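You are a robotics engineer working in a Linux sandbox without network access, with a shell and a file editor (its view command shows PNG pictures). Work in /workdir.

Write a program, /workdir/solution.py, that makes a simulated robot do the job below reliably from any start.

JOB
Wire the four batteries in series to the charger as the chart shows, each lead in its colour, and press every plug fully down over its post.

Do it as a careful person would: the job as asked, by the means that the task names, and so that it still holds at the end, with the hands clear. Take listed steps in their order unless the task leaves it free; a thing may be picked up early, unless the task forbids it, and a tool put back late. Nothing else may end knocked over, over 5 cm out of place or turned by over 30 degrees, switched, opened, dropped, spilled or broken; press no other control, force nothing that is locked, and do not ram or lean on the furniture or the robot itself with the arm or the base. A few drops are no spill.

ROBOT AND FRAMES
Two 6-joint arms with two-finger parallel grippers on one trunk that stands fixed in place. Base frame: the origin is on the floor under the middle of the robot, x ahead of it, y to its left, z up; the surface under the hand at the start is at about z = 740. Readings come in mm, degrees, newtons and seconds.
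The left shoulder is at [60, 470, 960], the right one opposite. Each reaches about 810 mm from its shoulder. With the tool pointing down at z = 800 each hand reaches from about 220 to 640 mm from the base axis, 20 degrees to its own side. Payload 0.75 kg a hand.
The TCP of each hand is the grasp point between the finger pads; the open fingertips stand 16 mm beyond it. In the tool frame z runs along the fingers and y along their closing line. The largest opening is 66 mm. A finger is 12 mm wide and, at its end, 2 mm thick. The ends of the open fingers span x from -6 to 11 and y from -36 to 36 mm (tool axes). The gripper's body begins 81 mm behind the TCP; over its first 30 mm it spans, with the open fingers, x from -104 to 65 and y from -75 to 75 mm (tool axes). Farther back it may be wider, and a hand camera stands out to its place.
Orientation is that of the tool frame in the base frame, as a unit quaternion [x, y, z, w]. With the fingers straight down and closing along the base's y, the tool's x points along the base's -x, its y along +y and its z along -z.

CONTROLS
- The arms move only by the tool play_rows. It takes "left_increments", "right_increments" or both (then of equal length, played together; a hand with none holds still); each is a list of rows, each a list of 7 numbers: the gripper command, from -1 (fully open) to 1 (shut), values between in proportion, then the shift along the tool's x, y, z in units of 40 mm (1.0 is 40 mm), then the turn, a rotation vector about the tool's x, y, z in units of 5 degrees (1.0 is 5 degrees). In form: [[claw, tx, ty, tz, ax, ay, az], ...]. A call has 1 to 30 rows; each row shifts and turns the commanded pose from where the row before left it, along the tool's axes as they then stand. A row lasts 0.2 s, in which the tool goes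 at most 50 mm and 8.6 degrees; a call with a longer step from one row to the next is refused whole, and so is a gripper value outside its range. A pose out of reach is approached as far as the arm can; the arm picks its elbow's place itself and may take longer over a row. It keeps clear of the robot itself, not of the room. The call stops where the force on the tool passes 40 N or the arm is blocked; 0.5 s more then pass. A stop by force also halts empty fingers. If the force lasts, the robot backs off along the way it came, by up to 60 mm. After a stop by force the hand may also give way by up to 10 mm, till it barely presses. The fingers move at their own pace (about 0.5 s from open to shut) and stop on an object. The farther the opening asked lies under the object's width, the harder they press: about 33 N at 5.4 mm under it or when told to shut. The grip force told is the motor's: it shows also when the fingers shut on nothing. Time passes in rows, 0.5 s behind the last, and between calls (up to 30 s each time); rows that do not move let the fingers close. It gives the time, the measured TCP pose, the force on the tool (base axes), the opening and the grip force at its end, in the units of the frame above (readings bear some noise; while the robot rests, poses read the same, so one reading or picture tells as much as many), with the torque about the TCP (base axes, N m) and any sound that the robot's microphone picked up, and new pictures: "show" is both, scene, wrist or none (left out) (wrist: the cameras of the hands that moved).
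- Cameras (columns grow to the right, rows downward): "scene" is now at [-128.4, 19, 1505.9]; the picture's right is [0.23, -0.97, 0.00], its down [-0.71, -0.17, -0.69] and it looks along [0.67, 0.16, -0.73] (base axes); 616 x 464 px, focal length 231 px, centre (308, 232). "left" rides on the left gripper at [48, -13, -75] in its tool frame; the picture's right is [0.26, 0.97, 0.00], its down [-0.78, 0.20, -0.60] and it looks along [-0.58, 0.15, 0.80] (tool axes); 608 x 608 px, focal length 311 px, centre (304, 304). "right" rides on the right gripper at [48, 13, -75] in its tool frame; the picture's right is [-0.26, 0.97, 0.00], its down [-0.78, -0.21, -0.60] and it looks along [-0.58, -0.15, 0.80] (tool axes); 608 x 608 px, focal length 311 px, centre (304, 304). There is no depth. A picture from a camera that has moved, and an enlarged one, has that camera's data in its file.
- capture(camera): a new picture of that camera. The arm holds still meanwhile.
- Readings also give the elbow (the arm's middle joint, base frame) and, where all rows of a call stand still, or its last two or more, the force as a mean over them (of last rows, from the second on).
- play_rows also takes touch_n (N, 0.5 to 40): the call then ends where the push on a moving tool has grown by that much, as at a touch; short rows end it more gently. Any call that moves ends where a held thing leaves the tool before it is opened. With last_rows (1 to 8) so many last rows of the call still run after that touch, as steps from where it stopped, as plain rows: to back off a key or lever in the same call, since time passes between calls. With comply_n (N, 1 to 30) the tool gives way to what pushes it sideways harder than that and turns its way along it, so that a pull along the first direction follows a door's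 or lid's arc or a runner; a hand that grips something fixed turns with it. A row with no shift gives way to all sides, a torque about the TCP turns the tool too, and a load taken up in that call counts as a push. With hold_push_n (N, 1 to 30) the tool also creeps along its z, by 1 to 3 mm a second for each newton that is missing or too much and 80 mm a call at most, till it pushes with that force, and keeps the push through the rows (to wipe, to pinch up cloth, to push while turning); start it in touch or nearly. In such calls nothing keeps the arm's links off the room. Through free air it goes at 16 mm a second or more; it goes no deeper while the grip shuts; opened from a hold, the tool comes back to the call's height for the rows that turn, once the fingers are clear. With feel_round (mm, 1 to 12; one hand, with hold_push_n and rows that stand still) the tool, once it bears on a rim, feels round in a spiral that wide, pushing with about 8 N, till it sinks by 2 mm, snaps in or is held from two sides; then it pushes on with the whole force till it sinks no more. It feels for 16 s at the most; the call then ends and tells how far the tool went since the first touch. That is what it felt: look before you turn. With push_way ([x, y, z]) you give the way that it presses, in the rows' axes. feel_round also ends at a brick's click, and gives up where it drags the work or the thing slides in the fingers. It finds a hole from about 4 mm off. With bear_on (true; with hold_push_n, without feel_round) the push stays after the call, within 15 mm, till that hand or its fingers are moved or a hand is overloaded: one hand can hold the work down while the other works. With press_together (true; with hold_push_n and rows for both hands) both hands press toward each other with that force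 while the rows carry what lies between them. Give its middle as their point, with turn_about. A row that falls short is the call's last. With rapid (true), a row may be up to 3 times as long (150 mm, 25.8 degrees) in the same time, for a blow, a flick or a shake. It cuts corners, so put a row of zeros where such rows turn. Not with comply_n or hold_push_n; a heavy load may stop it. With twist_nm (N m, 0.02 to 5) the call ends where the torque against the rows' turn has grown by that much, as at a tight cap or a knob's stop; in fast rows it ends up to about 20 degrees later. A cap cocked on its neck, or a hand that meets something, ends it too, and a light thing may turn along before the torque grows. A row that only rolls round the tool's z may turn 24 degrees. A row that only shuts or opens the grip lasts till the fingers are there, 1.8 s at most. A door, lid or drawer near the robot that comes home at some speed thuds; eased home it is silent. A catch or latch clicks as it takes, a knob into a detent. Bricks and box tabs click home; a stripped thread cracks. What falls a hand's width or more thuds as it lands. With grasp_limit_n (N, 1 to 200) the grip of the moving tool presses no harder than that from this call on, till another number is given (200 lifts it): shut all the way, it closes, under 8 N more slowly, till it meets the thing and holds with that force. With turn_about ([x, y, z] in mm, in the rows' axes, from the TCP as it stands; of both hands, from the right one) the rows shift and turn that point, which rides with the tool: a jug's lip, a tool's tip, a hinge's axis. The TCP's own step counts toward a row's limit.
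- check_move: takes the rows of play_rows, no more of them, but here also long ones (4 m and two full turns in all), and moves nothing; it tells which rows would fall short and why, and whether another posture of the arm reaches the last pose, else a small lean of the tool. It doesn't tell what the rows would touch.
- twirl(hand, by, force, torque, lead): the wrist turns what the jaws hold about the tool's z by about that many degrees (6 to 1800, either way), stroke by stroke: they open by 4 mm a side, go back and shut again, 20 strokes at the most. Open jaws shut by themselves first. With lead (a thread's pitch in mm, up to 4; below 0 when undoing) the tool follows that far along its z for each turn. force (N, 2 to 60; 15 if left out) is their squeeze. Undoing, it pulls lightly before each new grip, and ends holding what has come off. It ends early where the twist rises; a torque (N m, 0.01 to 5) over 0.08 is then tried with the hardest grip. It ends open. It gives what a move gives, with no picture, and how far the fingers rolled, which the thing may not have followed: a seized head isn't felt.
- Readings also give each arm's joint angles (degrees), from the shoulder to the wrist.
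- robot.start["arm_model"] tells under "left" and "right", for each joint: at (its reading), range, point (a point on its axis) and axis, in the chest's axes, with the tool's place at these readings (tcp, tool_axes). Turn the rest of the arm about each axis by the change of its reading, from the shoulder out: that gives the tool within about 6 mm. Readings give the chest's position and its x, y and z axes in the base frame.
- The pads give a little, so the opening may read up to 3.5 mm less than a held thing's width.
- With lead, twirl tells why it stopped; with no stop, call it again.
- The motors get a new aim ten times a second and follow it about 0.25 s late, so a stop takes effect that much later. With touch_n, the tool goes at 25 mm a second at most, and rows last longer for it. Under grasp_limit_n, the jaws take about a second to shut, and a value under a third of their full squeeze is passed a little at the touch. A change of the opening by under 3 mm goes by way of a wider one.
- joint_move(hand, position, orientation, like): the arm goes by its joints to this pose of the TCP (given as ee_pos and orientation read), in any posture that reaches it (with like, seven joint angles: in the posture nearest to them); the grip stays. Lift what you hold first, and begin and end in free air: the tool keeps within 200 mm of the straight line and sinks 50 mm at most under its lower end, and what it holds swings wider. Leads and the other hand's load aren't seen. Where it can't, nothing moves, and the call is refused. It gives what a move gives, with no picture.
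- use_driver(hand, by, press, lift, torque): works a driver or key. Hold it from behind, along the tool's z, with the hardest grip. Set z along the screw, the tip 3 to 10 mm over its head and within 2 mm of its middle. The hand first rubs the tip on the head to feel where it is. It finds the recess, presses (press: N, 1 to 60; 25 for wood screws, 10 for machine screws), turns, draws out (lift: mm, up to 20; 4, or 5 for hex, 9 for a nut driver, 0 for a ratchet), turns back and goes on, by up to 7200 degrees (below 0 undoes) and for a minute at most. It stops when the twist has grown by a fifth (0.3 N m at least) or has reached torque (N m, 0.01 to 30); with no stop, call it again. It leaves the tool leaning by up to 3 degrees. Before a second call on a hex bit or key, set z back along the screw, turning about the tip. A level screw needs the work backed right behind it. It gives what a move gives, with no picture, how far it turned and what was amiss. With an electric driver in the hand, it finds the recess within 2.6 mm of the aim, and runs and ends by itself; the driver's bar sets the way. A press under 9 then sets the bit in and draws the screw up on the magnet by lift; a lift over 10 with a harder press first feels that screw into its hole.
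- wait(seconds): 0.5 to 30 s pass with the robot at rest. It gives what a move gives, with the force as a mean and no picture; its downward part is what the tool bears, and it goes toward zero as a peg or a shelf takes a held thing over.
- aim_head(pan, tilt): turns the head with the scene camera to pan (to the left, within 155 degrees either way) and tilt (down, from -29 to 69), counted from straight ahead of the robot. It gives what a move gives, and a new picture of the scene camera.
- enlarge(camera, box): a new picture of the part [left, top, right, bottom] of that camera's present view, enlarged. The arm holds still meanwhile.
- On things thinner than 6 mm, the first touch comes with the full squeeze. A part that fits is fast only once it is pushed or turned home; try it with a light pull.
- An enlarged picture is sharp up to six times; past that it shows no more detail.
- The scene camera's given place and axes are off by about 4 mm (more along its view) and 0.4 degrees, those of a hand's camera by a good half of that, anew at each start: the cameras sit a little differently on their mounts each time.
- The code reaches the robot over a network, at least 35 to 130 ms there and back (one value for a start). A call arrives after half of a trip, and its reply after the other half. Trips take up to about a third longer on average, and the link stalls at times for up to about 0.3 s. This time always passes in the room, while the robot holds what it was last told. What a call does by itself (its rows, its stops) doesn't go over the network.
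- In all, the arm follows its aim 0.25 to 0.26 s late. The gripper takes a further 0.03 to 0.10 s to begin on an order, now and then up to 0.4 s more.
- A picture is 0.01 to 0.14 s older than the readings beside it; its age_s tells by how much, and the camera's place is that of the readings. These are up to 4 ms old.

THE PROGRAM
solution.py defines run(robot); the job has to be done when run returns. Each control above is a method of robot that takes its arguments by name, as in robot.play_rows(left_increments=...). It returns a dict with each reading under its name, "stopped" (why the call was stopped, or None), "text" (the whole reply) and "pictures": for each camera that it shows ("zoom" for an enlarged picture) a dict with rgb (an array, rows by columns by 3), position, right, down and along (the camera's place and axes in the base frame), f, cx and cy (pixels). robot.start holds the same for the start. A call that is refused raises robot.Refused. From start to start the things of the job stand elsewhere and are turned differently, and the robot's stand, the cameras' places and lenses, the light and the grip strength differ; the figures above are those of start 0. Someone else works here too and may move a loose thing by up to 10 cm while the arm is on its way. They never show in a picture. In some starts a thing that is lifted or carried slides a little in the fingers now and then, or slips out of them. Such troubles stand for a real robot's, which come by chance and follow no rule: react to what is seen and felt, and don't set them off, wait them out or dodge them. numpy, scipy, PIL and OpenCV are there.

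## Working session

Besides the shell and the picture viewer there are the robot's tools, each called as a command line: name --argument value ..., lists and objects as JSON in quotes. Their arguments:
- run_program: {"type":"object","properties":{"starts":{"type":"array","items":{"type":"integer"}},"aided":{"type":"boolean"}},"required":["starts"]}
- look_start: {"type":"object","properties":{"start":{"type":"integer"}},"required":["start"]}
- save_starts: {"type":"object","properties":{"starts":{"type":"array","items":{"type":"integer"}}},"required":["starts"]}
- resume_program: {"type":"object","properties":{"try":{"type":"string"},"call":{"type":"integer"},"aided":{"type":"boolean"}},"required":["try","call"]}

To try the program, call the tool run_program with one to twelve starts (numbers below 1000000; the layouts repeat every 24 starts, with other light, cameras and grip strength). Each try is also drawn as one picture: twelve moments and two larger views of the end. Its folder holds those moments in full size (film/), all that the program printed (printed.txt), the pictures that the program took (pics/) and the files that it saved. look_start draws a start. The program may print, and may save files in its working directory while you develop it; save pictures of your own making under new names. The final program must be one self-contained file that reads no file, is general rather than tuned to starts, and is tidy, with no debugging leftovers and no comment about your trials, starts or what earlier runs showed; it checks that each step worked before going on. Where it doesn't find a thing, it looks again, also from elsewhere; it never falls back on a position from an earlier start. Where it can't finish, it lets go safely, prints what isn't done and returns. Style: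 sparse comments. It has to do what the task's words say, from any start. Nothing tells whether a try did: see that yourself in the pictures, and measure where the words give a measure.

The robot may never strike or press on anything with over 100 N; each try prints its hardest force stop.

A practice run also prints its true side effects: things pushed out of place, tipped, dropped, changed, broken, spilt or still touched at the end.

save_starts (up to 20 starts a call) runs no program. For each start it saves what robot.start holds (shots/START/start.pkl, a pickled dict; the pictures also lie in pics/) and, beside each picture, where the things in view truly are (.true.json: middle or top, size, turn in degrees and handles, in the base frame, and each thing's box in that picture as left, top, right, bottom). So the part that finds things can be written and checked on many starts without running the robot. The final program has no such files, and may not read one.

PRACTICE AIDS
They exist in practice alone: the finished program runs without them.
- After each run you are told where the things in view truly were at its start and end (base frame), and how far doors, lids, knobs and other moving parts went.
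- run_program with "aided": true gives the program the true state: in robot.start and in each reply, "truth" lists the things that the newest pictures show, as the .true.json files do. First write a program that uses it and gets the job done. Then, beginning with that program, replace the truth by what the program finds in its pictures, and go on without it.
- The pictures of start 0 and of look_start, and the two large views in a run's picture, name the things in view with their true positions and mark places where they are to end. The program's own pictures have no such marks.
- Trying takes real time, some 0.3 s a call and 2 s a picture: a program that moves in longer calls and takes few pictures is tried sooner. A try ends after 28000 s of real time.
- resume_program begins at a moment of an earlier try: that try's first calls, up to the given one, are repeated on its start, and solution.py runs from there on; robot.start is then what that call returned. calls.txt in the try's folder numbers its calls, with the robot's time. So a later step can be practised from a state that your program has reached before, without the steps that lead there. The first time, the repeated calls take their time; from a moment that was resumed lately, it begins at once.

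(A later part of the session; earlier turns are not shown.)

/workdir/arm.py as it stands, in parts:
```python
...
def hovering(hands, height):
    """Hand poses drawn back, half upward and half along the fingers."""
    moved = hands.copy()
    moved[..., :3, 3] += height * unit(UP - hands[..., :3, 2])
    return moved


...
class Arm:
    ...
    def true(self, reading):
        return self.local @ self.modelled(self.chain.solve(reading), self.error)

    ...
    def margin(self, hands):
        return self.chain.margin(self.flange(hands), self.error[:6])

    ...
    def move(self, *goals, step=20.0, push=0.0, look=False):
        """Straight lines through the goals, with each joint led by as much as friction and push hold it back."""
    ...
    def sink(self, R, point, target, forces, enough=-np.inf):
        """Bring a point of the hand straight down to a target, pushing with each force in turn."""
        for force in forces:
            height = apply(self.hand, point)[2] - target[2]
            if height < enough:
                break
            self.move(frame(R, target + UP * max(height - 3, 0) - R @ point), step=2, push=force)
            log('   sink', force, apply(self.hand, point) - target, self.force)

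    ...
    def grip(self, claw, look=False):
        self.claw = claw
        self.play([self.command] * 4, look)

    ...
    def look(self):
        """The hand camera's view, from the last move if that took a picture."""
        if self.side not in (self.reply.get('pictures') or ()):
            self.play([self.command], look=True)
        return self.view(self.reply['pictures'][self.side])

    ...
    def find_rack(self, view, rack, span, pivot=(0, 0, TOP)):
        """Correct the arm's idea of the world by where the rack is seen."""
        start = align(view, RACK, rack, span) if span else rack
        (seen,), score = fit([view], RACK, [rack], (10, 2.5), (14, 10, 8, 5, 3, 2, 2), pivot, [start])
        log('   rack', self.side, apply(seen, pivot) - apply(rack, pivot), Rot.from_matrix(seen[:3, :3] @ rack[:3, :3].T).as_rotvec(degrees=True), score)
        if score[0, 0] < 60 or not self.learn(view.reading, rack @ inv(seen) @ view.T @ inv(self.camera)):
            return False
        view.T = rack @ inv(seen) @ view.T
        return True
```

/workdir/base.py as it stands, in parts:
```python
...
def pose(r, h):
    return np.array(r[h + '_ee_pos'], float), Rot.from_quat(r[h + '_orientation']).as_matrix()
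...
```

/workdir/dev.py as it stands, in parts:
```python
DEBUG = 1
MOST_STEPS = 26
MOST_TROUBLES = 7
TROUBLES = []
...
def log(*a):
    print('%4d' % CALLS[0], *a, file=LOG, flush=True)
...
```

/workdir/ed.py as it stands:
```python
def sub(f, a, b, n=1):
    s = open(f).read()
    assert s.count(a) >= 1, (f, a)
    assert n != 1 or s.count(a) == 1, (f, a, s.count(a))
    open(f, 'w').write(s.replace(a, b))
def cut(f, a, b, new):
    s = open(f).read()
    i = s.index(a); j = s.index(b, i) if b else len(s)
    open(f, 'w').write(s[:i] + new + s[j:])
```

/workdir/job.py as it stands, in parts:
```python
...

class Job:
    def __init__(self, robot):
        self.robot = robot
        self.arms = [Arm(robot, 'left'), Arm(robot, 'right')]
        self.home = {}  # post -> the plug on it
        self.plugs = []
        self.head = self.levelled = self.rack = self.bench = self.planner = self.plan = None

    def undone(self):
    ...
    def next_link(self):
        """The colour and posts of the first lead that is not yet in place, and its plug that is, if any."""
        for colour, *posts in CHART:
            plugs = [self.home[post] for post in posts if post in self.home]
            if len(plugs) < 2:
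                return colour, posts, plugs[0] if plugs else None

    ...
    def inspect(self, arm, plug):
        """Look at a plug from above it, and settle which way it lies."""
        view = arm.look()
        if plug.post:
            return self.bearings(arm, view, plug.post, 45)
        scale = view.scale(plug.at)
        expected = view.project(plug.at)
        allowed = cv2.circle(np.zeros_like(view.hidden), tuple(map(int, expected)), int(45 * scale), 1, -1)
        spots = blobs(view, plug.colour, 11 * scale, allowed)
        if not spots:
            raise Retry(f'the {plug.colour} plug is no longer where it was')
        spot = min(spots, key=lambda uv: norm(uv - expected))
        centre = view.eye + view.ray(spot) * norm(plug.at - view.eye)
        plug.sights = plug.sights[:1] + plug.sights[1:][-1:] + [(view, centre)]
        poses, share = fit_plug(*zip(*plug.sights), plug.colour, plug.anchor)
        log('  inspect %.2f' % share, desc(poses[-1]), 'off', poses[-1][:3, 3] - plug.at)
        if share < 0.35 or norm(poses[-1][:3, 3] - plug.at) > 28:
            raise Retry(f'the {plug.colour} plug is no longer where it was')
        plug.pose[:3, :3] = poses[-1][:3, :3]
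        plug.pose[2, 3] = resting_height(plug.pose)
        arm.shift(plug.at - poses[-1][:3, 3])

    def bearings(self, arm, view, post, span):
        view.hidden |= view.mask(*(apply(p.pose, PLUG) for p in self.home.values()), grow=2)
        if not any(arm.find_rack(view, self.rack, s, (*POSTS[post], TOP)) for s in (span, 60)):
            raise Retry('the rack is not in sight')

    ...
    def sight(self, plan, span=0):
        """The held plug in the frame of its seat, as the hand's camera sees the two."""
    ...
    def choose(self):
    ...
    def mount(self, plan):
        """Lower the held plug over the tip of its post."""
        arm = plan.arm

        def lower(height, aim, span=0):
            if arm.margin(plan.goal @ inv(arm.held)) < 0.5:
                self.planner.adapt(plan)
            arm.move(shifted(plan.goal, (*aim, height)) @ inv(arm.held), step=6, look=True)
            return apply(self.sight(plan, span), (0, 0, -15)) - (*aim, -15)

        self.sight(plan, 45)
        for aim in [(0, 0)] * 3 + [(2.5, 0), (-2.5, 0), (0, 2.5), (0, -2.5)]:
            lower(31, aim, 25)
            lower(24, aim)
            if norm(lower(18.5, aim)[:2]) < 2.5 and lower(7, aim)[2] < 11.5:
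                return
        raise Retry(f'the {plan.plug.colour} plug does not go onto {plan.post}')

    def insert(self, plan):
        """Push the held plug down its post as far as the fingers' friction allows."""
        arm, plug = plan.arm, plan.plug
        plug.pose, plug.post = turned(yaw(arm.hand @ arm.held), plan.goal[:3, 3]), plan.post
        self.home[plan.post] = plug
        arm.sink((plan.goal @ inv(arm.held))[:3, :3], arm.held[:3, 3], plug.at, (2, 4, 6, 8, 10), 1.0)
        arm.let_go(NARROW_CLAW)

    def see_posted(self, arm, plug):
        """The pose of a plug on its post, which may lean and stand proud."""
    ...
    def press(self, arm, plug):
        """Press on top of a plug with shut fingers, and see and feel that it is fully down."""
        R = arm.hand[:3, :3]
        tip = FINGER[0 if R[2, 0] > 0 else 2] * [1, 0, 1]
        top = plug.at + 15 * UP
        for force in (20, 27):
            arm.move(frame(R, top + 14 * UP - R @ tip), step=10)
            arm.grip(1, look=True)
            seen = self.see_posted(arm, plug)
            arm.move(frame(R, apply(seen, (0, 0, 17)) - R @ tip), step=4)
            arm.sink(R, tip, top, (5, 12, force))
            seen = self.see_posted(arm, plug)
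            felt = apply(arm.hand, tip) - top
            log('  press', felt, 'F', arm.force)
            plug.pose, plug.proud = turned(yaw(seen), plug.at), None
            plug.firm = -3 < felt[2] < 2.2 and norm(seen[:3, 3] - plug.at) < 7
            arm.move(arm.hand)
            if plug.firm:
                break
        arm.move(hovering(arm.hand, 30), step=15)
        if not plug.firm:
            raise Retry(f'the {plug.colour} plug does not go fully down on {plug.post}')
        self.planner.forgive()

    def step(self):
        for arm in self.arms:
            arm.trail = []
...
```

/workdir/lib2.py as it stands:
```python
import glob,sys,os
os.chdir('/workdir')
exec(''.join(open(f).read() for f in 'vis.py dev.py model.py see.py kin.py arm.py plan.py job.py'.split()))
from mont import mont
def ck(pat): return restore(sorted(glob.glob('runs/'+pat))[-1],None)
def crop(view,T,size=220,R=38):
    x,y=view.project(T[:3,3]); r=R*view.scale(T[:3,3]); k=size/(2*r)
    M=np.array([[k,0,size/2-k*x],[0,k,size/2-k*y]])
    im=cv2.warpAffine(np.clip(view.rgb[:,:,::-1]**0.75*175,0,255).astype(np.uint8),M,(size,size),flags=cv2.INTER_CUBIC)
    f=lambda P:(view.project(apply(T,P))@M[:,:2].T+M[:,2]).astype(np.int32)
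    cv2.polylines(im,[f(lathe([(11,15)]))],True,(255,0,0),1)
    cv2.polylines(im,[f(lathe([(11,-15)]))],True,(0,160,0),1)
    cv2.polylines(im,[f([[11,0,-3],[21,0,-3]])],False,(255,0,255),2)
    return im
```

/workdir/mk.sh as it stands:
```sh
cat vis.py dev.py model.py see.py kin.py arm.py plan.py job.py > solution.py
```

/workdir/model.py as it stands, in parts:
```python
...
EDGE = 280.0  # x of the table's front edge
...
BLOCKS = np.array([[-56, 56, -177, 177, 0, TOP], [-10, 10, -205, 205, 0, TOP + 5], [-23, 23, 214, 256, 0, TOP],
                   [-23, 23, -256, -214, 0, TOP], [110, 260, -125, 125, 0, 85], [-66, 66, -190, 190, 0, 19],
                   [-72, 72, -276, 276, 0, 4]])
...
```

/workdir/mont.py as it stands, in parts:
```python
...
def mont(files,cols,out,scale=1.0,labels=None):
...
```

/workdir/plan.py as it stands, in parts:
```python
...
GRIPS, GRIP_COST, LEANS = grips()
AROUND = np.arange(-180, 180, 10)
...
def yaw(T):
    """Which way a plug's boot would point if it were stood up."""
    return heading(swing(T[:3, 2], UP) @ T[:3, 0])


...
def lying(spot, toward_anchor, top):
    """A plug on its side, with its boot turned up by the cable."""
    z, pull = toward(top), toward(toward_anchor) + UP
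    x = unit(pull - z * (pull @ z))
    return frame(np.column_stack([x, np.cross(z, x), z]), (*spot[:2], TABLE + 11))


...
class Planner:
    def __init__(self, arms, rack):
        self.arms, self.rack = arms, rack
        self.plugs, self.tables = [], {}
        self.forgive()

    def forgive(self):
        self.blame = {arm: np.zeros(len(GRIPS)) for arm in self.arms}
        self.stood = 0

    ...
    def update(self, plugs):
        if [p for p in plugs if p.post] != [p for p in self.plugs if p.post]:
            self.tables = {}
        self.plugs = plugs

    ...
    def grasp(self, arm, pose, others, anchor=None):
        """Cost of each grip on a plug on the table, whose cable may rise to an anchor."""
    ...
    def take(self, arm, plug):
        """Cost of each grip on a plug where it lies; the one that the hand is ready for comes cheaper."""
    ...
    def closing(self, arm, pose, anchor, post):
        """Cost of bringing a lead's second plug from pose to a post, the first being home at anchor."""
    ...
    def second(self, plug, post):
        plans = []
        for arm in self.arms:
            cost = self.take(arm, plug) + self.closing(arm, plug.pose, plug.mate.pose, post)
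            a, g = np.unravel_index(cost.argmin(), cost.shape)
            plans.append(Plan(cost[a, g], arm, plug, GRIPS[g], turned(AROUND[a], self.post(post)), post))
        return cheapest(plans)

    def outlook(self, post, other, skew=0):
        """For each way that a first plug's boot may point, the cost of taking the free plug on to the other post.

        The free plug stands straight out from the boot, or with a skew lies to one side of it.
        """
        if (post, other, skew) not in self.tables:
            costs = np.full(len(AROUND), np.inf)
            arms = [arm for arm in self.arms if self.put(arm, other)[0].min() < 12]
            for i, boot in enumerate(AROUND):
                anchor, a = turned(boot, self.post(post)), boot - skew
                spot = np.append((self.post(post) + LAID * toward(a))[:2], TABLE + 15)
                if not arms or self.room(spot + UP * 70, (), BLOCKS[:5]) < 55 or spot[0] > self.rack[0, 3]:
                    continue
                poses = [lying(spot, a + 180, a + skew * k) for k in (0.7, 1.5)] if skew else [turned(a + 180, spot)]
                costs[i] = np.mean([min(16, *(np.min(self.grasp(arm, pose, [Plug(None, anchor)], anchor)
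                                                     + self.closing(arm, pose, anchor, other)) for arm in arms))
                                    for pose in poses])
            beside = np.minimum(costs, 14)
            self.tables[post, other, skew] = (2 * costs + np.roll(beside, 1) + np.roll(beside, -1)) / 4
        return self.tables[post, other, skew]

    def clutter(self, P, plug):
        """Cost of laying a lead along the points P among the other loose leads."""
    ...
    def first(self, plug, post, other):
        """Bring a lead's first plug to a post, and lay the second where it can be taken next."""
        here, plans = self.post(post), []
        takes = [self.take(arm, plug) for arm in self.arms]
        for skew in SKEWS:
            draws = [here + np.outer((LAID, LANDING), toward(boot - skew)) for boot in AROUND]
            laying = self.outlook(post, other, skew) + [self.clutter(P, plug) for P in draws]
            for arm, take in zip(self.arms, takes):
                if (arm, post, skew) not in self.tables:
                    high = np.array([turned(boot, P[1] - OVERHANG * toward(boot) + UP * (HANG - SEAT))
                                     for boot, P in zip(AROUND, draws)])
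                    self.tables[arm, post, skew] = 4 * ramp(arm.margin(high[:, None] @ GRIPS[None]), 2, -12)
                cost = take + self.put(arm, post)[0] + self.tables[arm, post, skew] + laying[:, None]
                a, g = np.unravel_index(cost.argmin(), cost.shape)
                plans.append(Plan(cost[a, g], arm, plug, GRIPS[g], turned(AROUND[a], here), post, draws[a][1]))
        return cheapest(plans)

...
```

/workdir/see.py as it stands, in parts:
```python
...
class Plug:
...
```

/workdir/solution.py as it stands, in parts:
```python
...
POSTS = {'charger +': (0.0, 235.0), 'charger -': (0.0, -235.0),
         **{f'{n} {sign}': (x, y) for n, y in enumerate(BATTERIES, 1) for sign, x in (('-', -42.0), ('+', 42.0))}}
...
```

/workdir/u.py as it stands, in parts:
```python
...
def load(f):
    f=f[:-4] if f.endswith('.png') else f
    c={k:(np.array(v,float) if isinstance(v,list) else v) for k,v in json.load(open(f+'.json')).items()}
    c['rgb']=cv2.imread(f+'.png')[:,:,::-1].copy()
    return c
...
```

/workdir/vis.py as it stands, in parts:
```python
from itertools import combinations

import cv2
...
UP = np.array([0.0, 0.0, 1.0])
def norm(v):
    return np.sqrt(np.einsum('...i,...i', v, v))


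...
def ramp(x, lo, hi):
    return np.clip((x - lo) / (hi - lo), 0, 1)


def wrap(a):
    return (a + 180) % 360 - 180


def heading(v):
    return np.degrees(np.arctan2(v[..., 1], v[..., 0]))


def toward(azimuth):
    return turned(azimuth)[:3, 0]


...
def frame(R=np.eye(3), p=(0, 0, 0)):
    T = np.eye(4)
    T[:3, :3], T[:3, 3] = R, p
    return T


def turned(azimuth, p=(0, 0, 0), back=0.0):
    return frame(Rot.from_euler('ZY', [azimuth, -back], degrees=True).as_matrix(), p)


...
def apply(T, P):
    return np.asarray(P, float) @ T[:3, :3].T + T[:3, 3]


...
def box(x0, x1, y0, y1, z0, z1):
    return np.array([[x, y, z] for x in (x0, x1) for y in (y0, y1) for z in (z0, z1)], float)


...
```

View /workdir/viz/a.png

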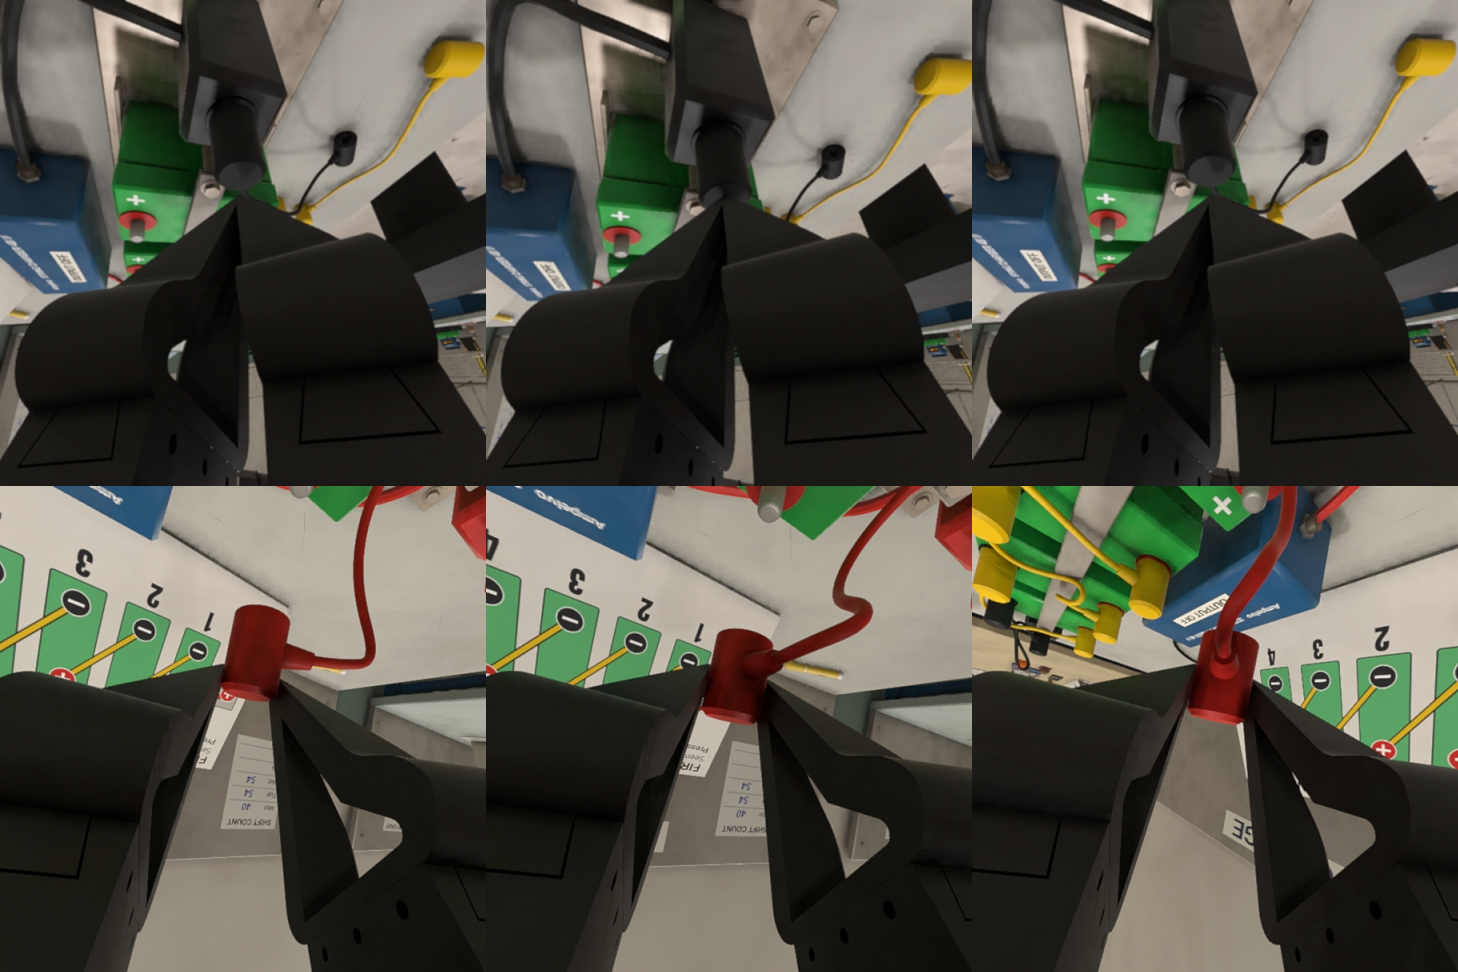

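```bash
cd /workdir; cat ed.py t22.py; cat dry.txt | cut -c1-260 | head -150
```

```text
def sub(f, a, b, n=1):
    s = open(f).read()
    assert s.count(a) >= 1, (f, a)
    assert n != 1 or s.count(a) == 1, (f, a, s.count(a))
    open(f, 'w').write(s.replace(a, b))
def cut(f, a, b, new):
    s = open(f).read()
    i = s.index(a); j = s.index(b, i) if b else len(s)
    open(f, 'w').write(s[:i] + new + s[j:])
exec(open('lib2.py').read())
import json
base=ck('033*/ck_0006_plan*')[0]
rng=np.random.default_rng(1)
for s in [int(x) for x in sys.argv[1].split(',')]:
    job=ck('033*/ck_0006_plan*')[0]; job.above=lambda p:[]
    th=json.load(open(f'shots/{s}/pics/000_scene.true.json'))['things']
    P=[Plug(t['name'].split()[0],turned(t['yaw'],np.array(t['centre'])-4.5*toward(t['yaw'])+[6,0,0])) for t in th if 'plug' in t['name']]
    for a in P:
        a.mate=min((b for b in P if b is not a and b.colour==a.colour),key=lambda b:norm(b.at-apply(a.pose,(220,0,0))),default=None)
        if a.mate: a.cable=np.linspace(a.at,a.mate.at,30)
    out=[]
    for k in range(14):
        job.plugs=P; job.planner.update(list(P)); job.planner.tables={} if k==0 else job.planner.tables
        job.planner.plugs=[]; job.planner.update(list(P))
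        if not job.next_link(): break
        try: p=job.choose()
        except Retry as e: out.append(str(e)); break
        imp=sum(b.max() for b in job.planner.blame.values())
        out.append('%s%s %.0f%s'%(p.arm.side[0],(p.post or 'TABLE').replace('charger','C').replace(' ',''),p.cost,'!' if imp else ''))
        A=p.plug; A.pose=p.goal.copy() if p.post else turned(yaw(p.goal),(*p.goal[:2,3],755))
        if A.post: out[-1]+='RELAY'
        if p.post: A.post=p.post; A.firm=True; job.home[p.post]=A; job.planner.forgive()
        if p.landing is not None and A.mate:
            a=heading(p.landing-A.at)
            A.mate.pose=lying(A.at+165*toward(a),a+180,yaw(p.goal)+rng.uniform(-20,20)) if p.post else turned(a+180,A.at+220*toward(a))
            A.cable=A.mate.cable=np.linspace(A.at,A.mate.at,30)
    print(s,len(P),' | '.join(out),flush=True)
0 10 rC- 5 | r4- 4 | r3- 5 | r4+ 6 | r2- 7 | r3+ 5 | l1- 5 | l2+ 2 | lC+ 5 | l1+ 5
1 10 rC- 4 | r4- 5 | r3- 5 | r4+ 6 | r2- 7 | r3+ 4 | l1- 5 | l2+ 4 | lC+ 5 | l1+ 3
2 10 rC- 4 | r4- 8 | r3- 5 | r4+ 6 | l2- 7 | r3+ 4 | l1- 5 | l2+ 3 | lC+ 5 | l1+ 5
3 10 rC- 5 | r4- 6 | r3- 5 | r4+ 5 | l2- 6 | r3+ 4 | l1- 5 | l2+ 5 | lC+ 5 | l1+ 5
4 10 rC- 5 | r4- 7 | r3- 4 | r4+ 5 | l2- 6 | r3+ 4 | l1- 5 | l2+ 2 | lC+ 5 | l1+ 6
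5 10 r4- 5 | rC- 6 | r3- 4 | r4+ 6 | l2- 7 | r3+ 3 | l1- 5 | l2+ 5 | lC+ 5 | l1+ 6
6 10 rC- 3 | r4- 5 | r3- 4 | r4+ 5 | l2- 7 | r3+ 4 | l1- 5 | l2+ 3 | lC+ 6 | l1+ 6
7 10 rC- 4 | r4- 6 | r3- 5 | r4+ 3 | l2- 7 | r3+ 9 | l1- 7 | l2+ 5 | lC+ 5 | l1+ 4
8 10 rC- 3 | r4- 11 | r3- 5 | r4+ 8 | r2- 5 | r3+ 5 | l1- 6 | l2+ 5 | lC+ 5 | l1+ 6
9 10 rC- 3 | r4- 7 | r3- 4 | r4+ 6 | r2- 7 | r3+ 4 | l1- 5 | l2+ 5 | lC+ 5 | l1+ 6
10 10 rC- 4 | r4- 4 | r3- 6 | r4+ 6 | r2- 6 | r3+ 6 | l1- 6 | l2+ 3 | lC+ 5 | l1+ 5
11 10 rC- 4 | r4- 5 | r3- 5 | r4+ 6 | l2- 6 | r3+ 6 | l1- 6 | l2+ 4 | lC+ 6 | l1+ 5
12 10 rC- 5 | r4- 7 | r3- 4 | r4+ 3 | r2- 7 | r3+ 4 | l1- 5 | l2+ 3 | lC+ 6 | l1+ 6
13 10 rC- 3 | r4- 6 | r3- 4 | r4+ 5 | r2- 7 | r3+ 4 | l1- 6 | l2+ 3 | lC+ 5 | l1+ 6
14 10 rC- 5 | r4- 15 | r3- 7 | r3- 8RELAY | r3- 8RELAY | r3- 8RELAY | r3- 8RELAY | r3- 8RELAY | r3- 8RELAY | r3- 8RELAY | r3- 8RELAY | r3- 8RELAY | r3- 8RELAY | r3- 8RELAY
15 10 r4- 6 | rC- 6 | r3- 4 | r4+ 6 | l2- 7 | r3+ 3 | l1- 6 | l2+ 3 | lC+ 5 | l1+ 5
16 10 rC- 6 | r4- 4 | r3- 4 | r4+ 5 | r2- 7 | r3+ 4 | l1- 5 | l2+ 5 | lC+ 5 | l1+ 5
17 10 rC- 5 | rC- 6RELAY | rC- 6RELAY | rC- 6RELAY | rC- 6RELAY | r4- 9 | r3- 4 | r4+ 5 | l2- 7 | r3+ 9 | l1- 7 | l2+ 5 | lC+ 6 | l1+ 5
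18 10 rC- 6 | r4- 3 | r3- 4 | r4+ 6 | l2- 7 | r3+ 5 | l1- 5 | l2+ 5 | lC+ 5 | l1+ 6
19 10 rC- 4 | r4- 4 | r3- 4 | r4+ 6 | l2- 6 | r3+ 4 | l1- 5 | l2+ 6 | lC+ 5 | l1+ 4
20 10 rC- 4 | r4- 10 | r3- 5 | r4+ 6 | l2- 6 | r3+ 4 | l1- 5 | l2+ 5 | lC+ 5 | l1+ 5
21 10 rC- 4 | r4- 5 | r3- 4 | r4+ 6 | l2- 6 | r3+ 4 | l1- 5 | l2+ 4 | lC+ 5 | l1+ 6
22 10 rC- 3 | r4- 3 | r3- 4 | r4+ 5 | l2- 8 | r3+ 4 | l1- 5 | l2+ 5 | lC+ 5 | l1+ 4
23 10 rC- 3 | r4- 7 | r3- 4 | r4+ 5 | l2- 8 | r3+ 4 | l1- 6 | l2+ 5 | lC+ 5 | l1+ 6
```

```bash
cd /workdir; cat > t23.py <<'E'
exec(open('lib2.py').read())
import json
rng=np.random.default_rng(1)
def draw(job,P,text):
    im=np.full((330,640,3),235,np.uint8); f=lambda p:(int(320-p[1]*0.62),int(330-(p[0]-200)*0.62))
    for b in BLOCKS[:5]: cv2.fillConvexPoly(im,cv2.convexHull(np.array([f(q) for q in apply(job.rack,box(*b))])),(150,200,150))
    cv2.line(im,f((EDGE,500)),f((EDGE,-500)),(0,0,0))
    for p in P:
        c={'red':(0,0,220),'yellow':(0,180,220),'black':(0,0,0)}[p.colour]
        cv2.circle(im,f(p.at),7,c,-1 if p.pose[2,2]>.5 else 2); cv2.line(im,f(p.at),f(p.at+p.pose[:3,2]*30),(255,0,0),1)
        if p.mate: cv2.line(im,f(p.at),f(p.mate.at),c,2)
    cv2.putText(im,text,(4,16),0,0.5,(255,0,255),1); return im
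ims=[]
for s,steps in [map(int,x.split(':')) for x in sys.argv[1:]]:
    job=ck('033*/ck_0006_plan*')[0]; job.above=lambda p:[]
    th=json.load(open(f'shots/{s}/pics/000_scene.true.json'))['things']
    P=[Plug(t['name'].split()[0],turned(t['yaw'],np.array(t['centre'])-4.5*toward(t['yaw'])+[6,0,0])) for t in th if 'plug' in t['name']]
    for a in P:
        a.mate=min((b for b in P if b is not a and b.colour==a.colour),key=lambda b:norm(b.at-apply(a.pose,(220,0,0))),default=None)
        if a.mate: a.cable=np.linspace(a.at,a.mate.at,30)
    for k in range(steps):
        job.plugs=P; job.planner.plugs=[]; job.planner.update(list(P))
        p=job.choose(); A=p.plug
        extra=''
        c,posts,anchor=job.next_link()
        if anchor: extra=' second %.1f take %s'%(job.planner.second(anchor.mate,posts[posts[0]==anchor.post]).cost,[round(job.planner.take(a,anchor.mate).min(),1) for a in job.arms])
        ims.append(draw(job,P,'%d: next %s %s %.1f'%(s,p.arm.side,p.post,p.cost)+extra))
        A.pose=p.goal.copy() if p.post else turned(yaw(p.goal),(*p.goal[:2,3],755))
        if p.post: A.post=p.post; A.firm=True; job.home[p.post]=A; job.planner.forgive()
        if p.landing is not None and A.mate:
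            a=heading(p.landing-A.at)
            A.mate.pose=lying(A.at+165*toward(a),a+180,yaw(p.goal)+rng.uniform(-20,20)) if p.post else turned(a+180,A.at+220*toward(a))
            A.cable=A.mate.cable=np.linspace(A.at,A.mate.at,30)
mont(ims,2,'viz/a.png',1)
E
time python3 t23.py 14:4 17:2 8:2
```

```text
real	0m42.471s
user	0m26.583s
sys	0m15.942s
```

View /workdir/viz/a.png

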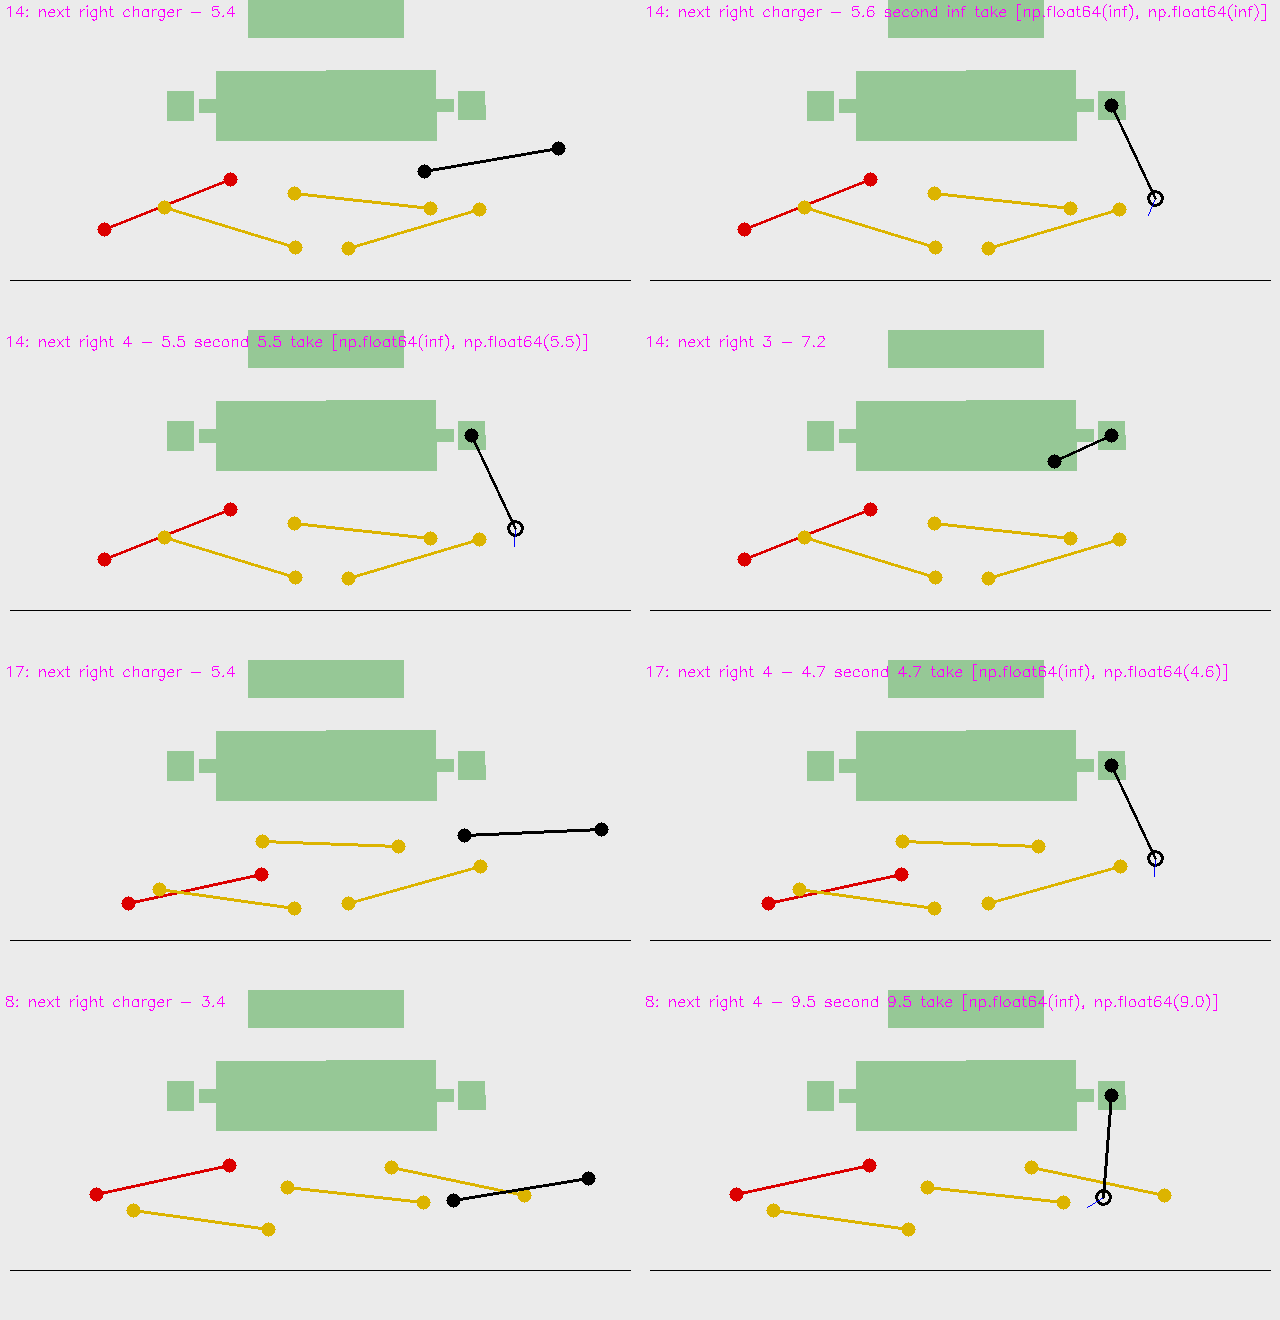

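```bash
cd /workdir; cat > t24.py <<'E'
exec(open('lib2.py').read())
job=ck('033*/ck_0006_plan*')[0]; pl=job.planner; arm=job.arms[1]
post=pl.post('charger -')
for a in (150,165,180,195,210,225):
  for skew in (-45,45):
    anchor=turned(a+skew,post); row=[]
    for rel in (0,15,30,45,60,75):
        pose=lying(post+160*toward(a),a+180,a+np.sign(skew)*rel)
        g=pl.grasp(arm,pose,[Plug(None,anchor)],anchor)
        h=pose@GRIPS
        g2=g.copy(); g2[np.minimum(arm.margin(frame(p=UP * 35) @ h), arm.margin(hovering(h, 45))) < 0] = np.inf
        row.append('%4.1f/%4.1f/%4.1f'%(g.min(),g2.min(),(g2+pl.closing(arm,pose,anchor,'4 -')).min()))
    print(a,skew,*row)
E
time python3 t24.py
```

```text
150 -45  0.8/ 0.8/ 0.9  1.4/ 1.4/ 1.4  3.1/ 3.1/ 3.1  4.2/ 4.2/ 4.2  7.7/ 7.7/ 7.7  inf/ inf/ inf
150 45  0.8/ 0.8/ 0.8  1.4/ 1.4/ 1.4  3.1/ 3.1/ 3.1  4.1/ 4.1/ 4.1  9.0/ 9.0/ 9.0  inf/ inf/ inf
165 -45  0.8/ 0.8/ 0.8  1.4/ 1.4/ 1.4  3.1/ 3.1/ 3.1  4.0/ 4.0/ 4.0  3.8/ 3.8/ 3.8  4.2/ 4.2/ 4.2
165 45  0.8/ 0.8/ 0.8  1.4/ 1.4/ 1.4  4.2/ 4.2/ 4.2  inf/ inf/ inf  inf/ inf/ inf  5.0/ 5.0/26.9
180 -45  0.8/ 0.8/ 0.8  1.4/ 1.4/ 1.4  3.1/ 3.1/ 3.1  4.0/ 4.0/ 4.0  3.8/ 3.8/ 3.8  4.0/ 4.0/ 4.0
180 45  0.8/ 0.8/ 0.8  3.6/ 3.6/ 3.6  inf/ inf/ inf 10.5/10.5/34.6  5.2/ 5.2/27.1  4.0/ 4.0/24.6
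195 -45  7.5/ 7.5/ 7.7  1.6/ 1.6/ 1.6  3.1/ 3.1/ 3.2  4.0/ 4.0/ 4.0  3.8/ 3.8/ 4.0  4.0/ 4.0/ 4.2
195 45  7.6/ 7.6/ 7.7  inf/ inf/ inf  5.1/ 5.1/31.3  4.0/ 4.0/28.0  3.8/ 3.8/25.7  4.0/ 4.0/24.6
210 -45  8.0/ 8.0/ inf  inf/ inf/ inf  4.0/ 4.0/ 4.2  4.0/ 4.0/ 4.3  3.8/ 3.8/ 4.0  4.0/ 4.0/ 4.1
210 45  7.9/ 7.9/ inf  1.8/ 1.8/ inf  3.1/ 3.1/27.1  4.0/ 4.0/25.9  3.8/ 3.8/25.7  4.0/ 4.0/24.6
225 -45  1.5/ 1.5/ inf  6.5/ 6.5/ inf  inf/ inf/ inf  8.9/ 8.9/ 9.1  4.0/ 4.0/ 4.1  4.0/ 4.0/ 4.1
225 45  1.5/ 1.5/ inf  1.4/ 1.4/28.5  3.1/ 3.1/27.1  4.0/ 4.0/25.9  3.8/ 3.8/25.7  4.0/ 4.0/24.6
real	0m5.342s
user	0m4.243s
sys	0m1.293s
```

```bash
cd /workdir; python3 - <<'E'
from ed import *
cut('job.py','''        top = plug.at + 15 * UP
        for force in (20, 27):''','''        arm.move(hovering(arm.hand, 30), step=15)
        if not plug.firm:''','''        top = plug.at + 15 * UP
        above = frame(R, top + 14 * UP - R @ tip)
        arm.move(above, step=10)
        arm.grip(1, look=True)
        seen = self.see_posted(arm, plug)
        for force in (20, 26):
            aim = apply(seen, (0, 0, 17))
            if norm(seen[:3, 3] - plug.at) < 3.5:
                aim[:2] = top[:2]
            arm.move(frame(R, aim - R @ tip), step=4)
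            arm.sink(R, tip, top, (5, 12, force))
            self.bearings(arm, arm.look(), plug.post, 20)
            felt = apply(arm.hand, tip) - top
            log('  press', felt, 'F', arm.force)
            arm.move(arm.hand)
            arm.move(above, step=8, look=True)
            seen = self.see_posted(arm, plug)
            plug.pose, plug.proud = turned(yaw(seen), plug.at), None
            plug.firm = -3 < felt[2] < 2.2 and norm(seen[:3, 3] - plug.at) < 7
            if plug.firm:
                break
''')
sub('job.py','''        arm.move(hovering(arm.hand, 30), step=15)
        if not plug.firm:''','''        arm.move(hovering(arm.hand, 20), step=10)
        if not plug.firm:''')
sub('arm.py','''            self.move(frame(R, target + UP * max(height - 3, 0) - R @ point), step=2, push=force)
''','''            force = min(force, self.push + 0.7 * max(36 - norm(self.force), 0))  # short of the robot's force stop
            self.move(frame(R, target + UP * max(height - 3, 0) - R @ point), step=2, push=force)
''')
sub('job.py','''        self.sight(plan, 45)
        for aim in''','''        with suppress(Retry):  # from this high the rack may be out of view
            self.sight(plan, 45)
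        for aim in''')
sub('vis.py','from itertools import combinations\n','from contextlib import suppress\nfrom itertools import combinations\n')
sub('arm.py','if score[0, 0] < 60 or not','if score[0, 0] < min(60, 25 + 0.25 * score[0, 1]) or not')
sub('plan.py','for k in (0.7, 1.5)]','for k in (0.5, 1.3)]')
sub('plan.py','''            laying = self.outlook(post, other, skew) + [self.clutter(P, plug) for P in draws]
''','''            laying = self.outlook(post, other, skew) + [self.clutter(P, plug) for P in draws]
            laying += [4 * ramp(abs(wrap(AROUND - skew - a)), 25, 5) for a in [999] + self.laid.get(post, [])][0] * 0
''')
sub('plan.py','''            laying += [4 * ramp(abs(wrap(AROUND - skew - a)), 25, 5) for a in [999] + self.laid.get(post, [])][0] * 0
''','''            for azimuth in self.mislaid.get(post, ()):
                laying += 4 * ramp(abs(wrap(AROUND - skew - azimuth)), 25, 5)
''')
sub('plan.py','''        self.plugs, self.tables = [], {}
''','''        self.plugs, self.tables = [], {}
        self.mislaid = {}  # post -> the ways in which a lead has been laid from it to no avail
''')
sub('job.py','''        if plug.post:
            del self.home[plug.post]
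            plug.post, plug.firm = None, False
''','''        if plug.post:
            self.planner.mislaid.setdefault(plug.post, []).append(plug.laid)
            del self.home[plug.post]
            plug.post, plug.firm = None, False
''')
E
grep -n "landing" job.py plan.py
```

```text
job.py:211:            log('PLAN', arm.side, plug.colour, desc(plug.pose), '->', plan.post or plan.goal[:3, 3], 'boot %.0f' % yaw(plan.goal), '' if plan.landing is None else 'lay %.0f' % heading(plan.landing - plan.goal[:3, 3]), 'cost %.1f' % plan.cost, 'grip az %.0f tilt %.0f' % (heading(-plan.grip[:3, 0]), np.degrees(np.arcsin(-plan.grip[2, 0]))), arm.joints(plug.pose @ plan.grip).round())
plan.py:60:    """One pick and place, to a post or to the table. goal is the plug's pose at the end, landing its mate's place."""
plan.py:62:    def __init__(self, cost, arm=None, plug=None, grip=None, goal=None, post=None, landing=None):
plan.py:64:        self.goal, self.post, self.landing = goal, post, landing
plan.py:68:        if self.landing is not None:
plan.py:84:        over = (self.landing - OVERHANG * boot)[:2]
```

```bash
cd /workdir; python3 - <<'E'
from ed import *
sub('job.py','''            self.planner.mislaid.setdefault(plug.post, []).append(plug.laid)
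''','')
sub('plan.py','''        self.mislaid = {}  # post -> the ways in which a lead has been laid from it to no avail
''','''        self.laid = {post: [] for post in POSTS}  # the ways in which a lead has already been laid from each post
''')
sub('plan.py','for azimuth in self.mislaid.get(post, ()):','for azimuth in self.laid[post]:')
sub('job.py','''        self.home[plan.post] = plug
        arm.sink(''','''        self.home[plan.post] = plug
        if plan.landing is not None:
            self.planner.laid[plan.post].append(heading(plan.landing - plug.at))
        arm.sink(''')
sub('dev.py','MOST_STEPS = 26\n','')
sub('job.py','''class Job:''','''MOST_STEPS = 30


class Job:''')
for f in ('t22.py','t23.py'):
    s=open(f).read()
    s=s.replace("job.above=lambda p:[]","job.above=lambda p:[]; job.planner.laid={q:[] for q in POSTS}").replace("rng.uniform(-20,20))","rng.uniform(-10,25)*np.sign(wrap(a-yaw(p.goal))))").replace("            a=heading(p.landing-A.at)\n","            a=heading(p.landing-A.at)\n            if p.post: job.planner.laid[p.post].append(a)\n")
    open(f,'w').write(s)
E
sh mk.sh; python3 -c "import ast;ast.parse(open('solution.py').read())"; time python3 t22.py 14,17,8,20
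```

```text
14 10 r4- 6 | rC- 6 | r3- 8 | r4+ 5 | l2- 6 | r3+ 4 | l1- 5 | l2+ 3 | lC+ 4 | l1+ 6
17 10 rC- 5 | r4- 7 | r3- 5 | r4+ 3 | l2- 8 | l2- 11RELAY | r2- 13RELAY | r3+ 9 | l1- 6 | l2+ 4 | lC+ 4 | l1+ 5
8 10 rC- 3 | r4- 10 | r3- 6 | r4+ 5 | r2- 6 | r3+ 4 | l1- 6 | l2+ 5 | lC+ 4 | l1+ 6
20 10 rC- 4 | r4- 8 | r3- 5 | r4+ 6 | l2- 7 | r3+ 5 | l1- 5 | l2+ 3 | lC+ 4 | l1+ 6
real	1m58.130s
user	1m44.416s
sys	0m13.848s
```

run_program --starts '[65,62]'

```text
start 65: the program ran to its end; ended at 1110 s after 531 calls; force stops 2, the hardest at 40 N; side effects: none; picture: runs/035_start65/film.png
truly, at the start (base frame, mm): red lead middle [362.0, 203.0, 746.0]; red plug middle [335.0, 305.0, 755.0], turned -78.0 degrees; red plug middle [380.0, 99.0, 755.0], turned 102.0 degrees; yellow lead middle [336.0, 151.0, 746.0]; yellow plug middle [355.0, 255.0, 755.0], turned -98.0 degrees; yellow plug middle [326.0, 46.0, 755.0], turned 82.0 degrees; yellow lead middle [433.0, -16.0, 746.0]; yellow plug middle [433.0, 89.0, 755.0], turned -92.0 degrees; yellow plug middle [425.0, -121.0, 755.0], turned 88.0 degrees; yellow lead middle [358.0, -154.0, 746.0]; yellow plug middle [334.0, -51.0, 755.0], turned -74.0 degrees; yellow plug middle [392.0, -254.0, 755.0], turned 106.0 degrees; black lead middle [454.0, -343.0, 746.0]; black plug middle [445.0, -238.0, 755.0], turned -88.0 degrees; black plug middle [453.0, -449.0, 755.0], turned 92.0 degrees
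truly, at the end (base frame, mm): red lead middle [471.0, 78.0, 756.0]; red plug middle [461.0, 99.0, 752.0], turned 74.0 degrees; red plug middle [428.0, -12.0, 752.0], turned 49.0 degrees; yellow lead middle [513.0, 95.0, 856.0]; yellow plug middle [509.0, 38.0, 851.0], turned -176.0 degrees; yellow plug middle [577.0, 175.0, 836.0], turned -135.0 degrees; yellow lead middle [517.0, 4.0, 849.0]; yellow plug middle [481.0, 52.0, 798.0], turned 132.0 degrees; yellow plug middle [593.0, -57.0, 851.0], turned 172.0 degrees; yellow lead middle [531.0, -126.0, 859.0]; yellow plug middle [514.0, -62.0, 850.0], turned -83.0 degrees; yellow plug middle [594.0, -149.0, 850.0], turned 137.0 degrees; black lead middle [556.0, -212.0, 855.0]; black plug middle [517.0, -150.0, 850.0], turned 26.0 degrees; black plug middle [557.0, -249.0, 850.0], turned -62.0 degrees
Starting the step anew: the rack is not in sight
Starting the step anew: the black plug did not stay on charger -
Starting the step anew: the right arm stopped: stopped in row 26 (right hand): the force on the tool passed its limit at 40 N (the readings are from after the stop); the commanded pose is now the measured one
While getting clear: the right arm stopped: stopped in row 23 (right hand): the force on the tool passed its limit at 40 N (the readings are from after the stop); the commanded pose is now the measured one
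Starting the step anew: the right arm stopped: stopped in row 24 (right hand): the held thing left the tool; the commanded pose is now the measured one
Starting the step anew: no way to take a yellow lead
Starting the step anew: no way to take a yellow lead
Starting the step anew: no way to take a yellow lead
Starting the step anew: no way to take a yellow lead
Not done: no plug is known to be fully down on 1 -, 2 +, charger +, 1 +

start 62: the program ran to its end; ended at 1024 s after 499 calls; force stops 3, the hardest at 46 N; side effects: none; picture: runs/035_start62/film.png
truly, at the start (base frame, mm): red lead middle [401.0, 248.0, 746.0]; red plug middle [358.0, 344.0, 755.0], turned -69.0 degrees; red plug middle [435.0, 148.0, 755.0], turned 111.0 degrees; yellow lead middle [355.0, 146.0, 746.0]; yellow plug middle [390.0, 246.0, 755.0], turned -107.0 degrees; yellow plug middle [328.0, 44.0, 755.0], turned 73.0 degrees; yellow lead middle [406.0, -69.0, 746.0]; yellow plug middle [413.0, 36.0, 755.0], turned -96.0 degrees; yellow plug middle [390.0, -174.0, 755.0], turned 84.0 degrees; yellow lead middle [352.0, -153.0, 746.0]; yellow plug middle [327.0, -51.0, 755.0], turned -74.0 degrees; yellow plug middle [387.0, -253.0, 755.0], turned 106.0 degrees; black lead middle [473.0, -276.0, 746.0]; black plug middle [450.0, -173.0, 755.0], turned -80.0 degrees; black plug middle [486.0, -381.0, 755.0], turned 100.0 degrees
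truly, at the end (base frame, mm): red lead middle [519.0, 179.0, 846.0]; red plug middle [551.0, 226.0, 850.0], turned 172.0 degrees; red plug middle [593.0, 133.0, 850.0], turned 172.0 degrees; yellow lead middle [509.0, 75.0, 844.0]; yellow plug middle [593.0, 36.0, 850.0], turned -165.0 degrees; yellow plug middle [509.0, 133.0, 850.0], turned 171.0 degrees; yellow lead middle [509.0, -124.0, 839.0]; yellow plug middle [593.0, -152.0, 850.0], turned 167.0 degrees; yellow plug middle [511.0, -62.0, 850.0], turned -111.0 degrees; yellow lead middle [526.0, -36.0, 857.0]; yellow plug middle [513.0, 33.0, 850.0], turned -87.0 degrees; yellow plug middle [593.0, -55.0, 850.0], turned 147.0 degrees; black lead middle [536.0, -201.0, 820.0]; black plug middle [553.0, -241.0, 850.0], turned 124.0 degrees; black plug middle [514.0, -157.0, 850.0], turned -71.0 degrees
Starting the step anew: the right arm stopped: stopped in row 6 (right hand): the force on the tool passed its limit at 40 N (the readings are from after the stop); the commanded pose is now the measured one
Starting the step anew: the right arm stopped: stopped in row 6 (right hand): the force on the tool passed its limit at 46 N (the readings are from after the stop); the commanded pose is now the measured one
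Starting the step anew: the right arm stopped: stopped in row 6 (right hand): the force on the tool passed its limit at 42 N (the readings are from after the stop); the commanded pose is now the measured one
Starting the step anew: the red plug does not go fully down on charger +
All plugs are down on their posts.
```

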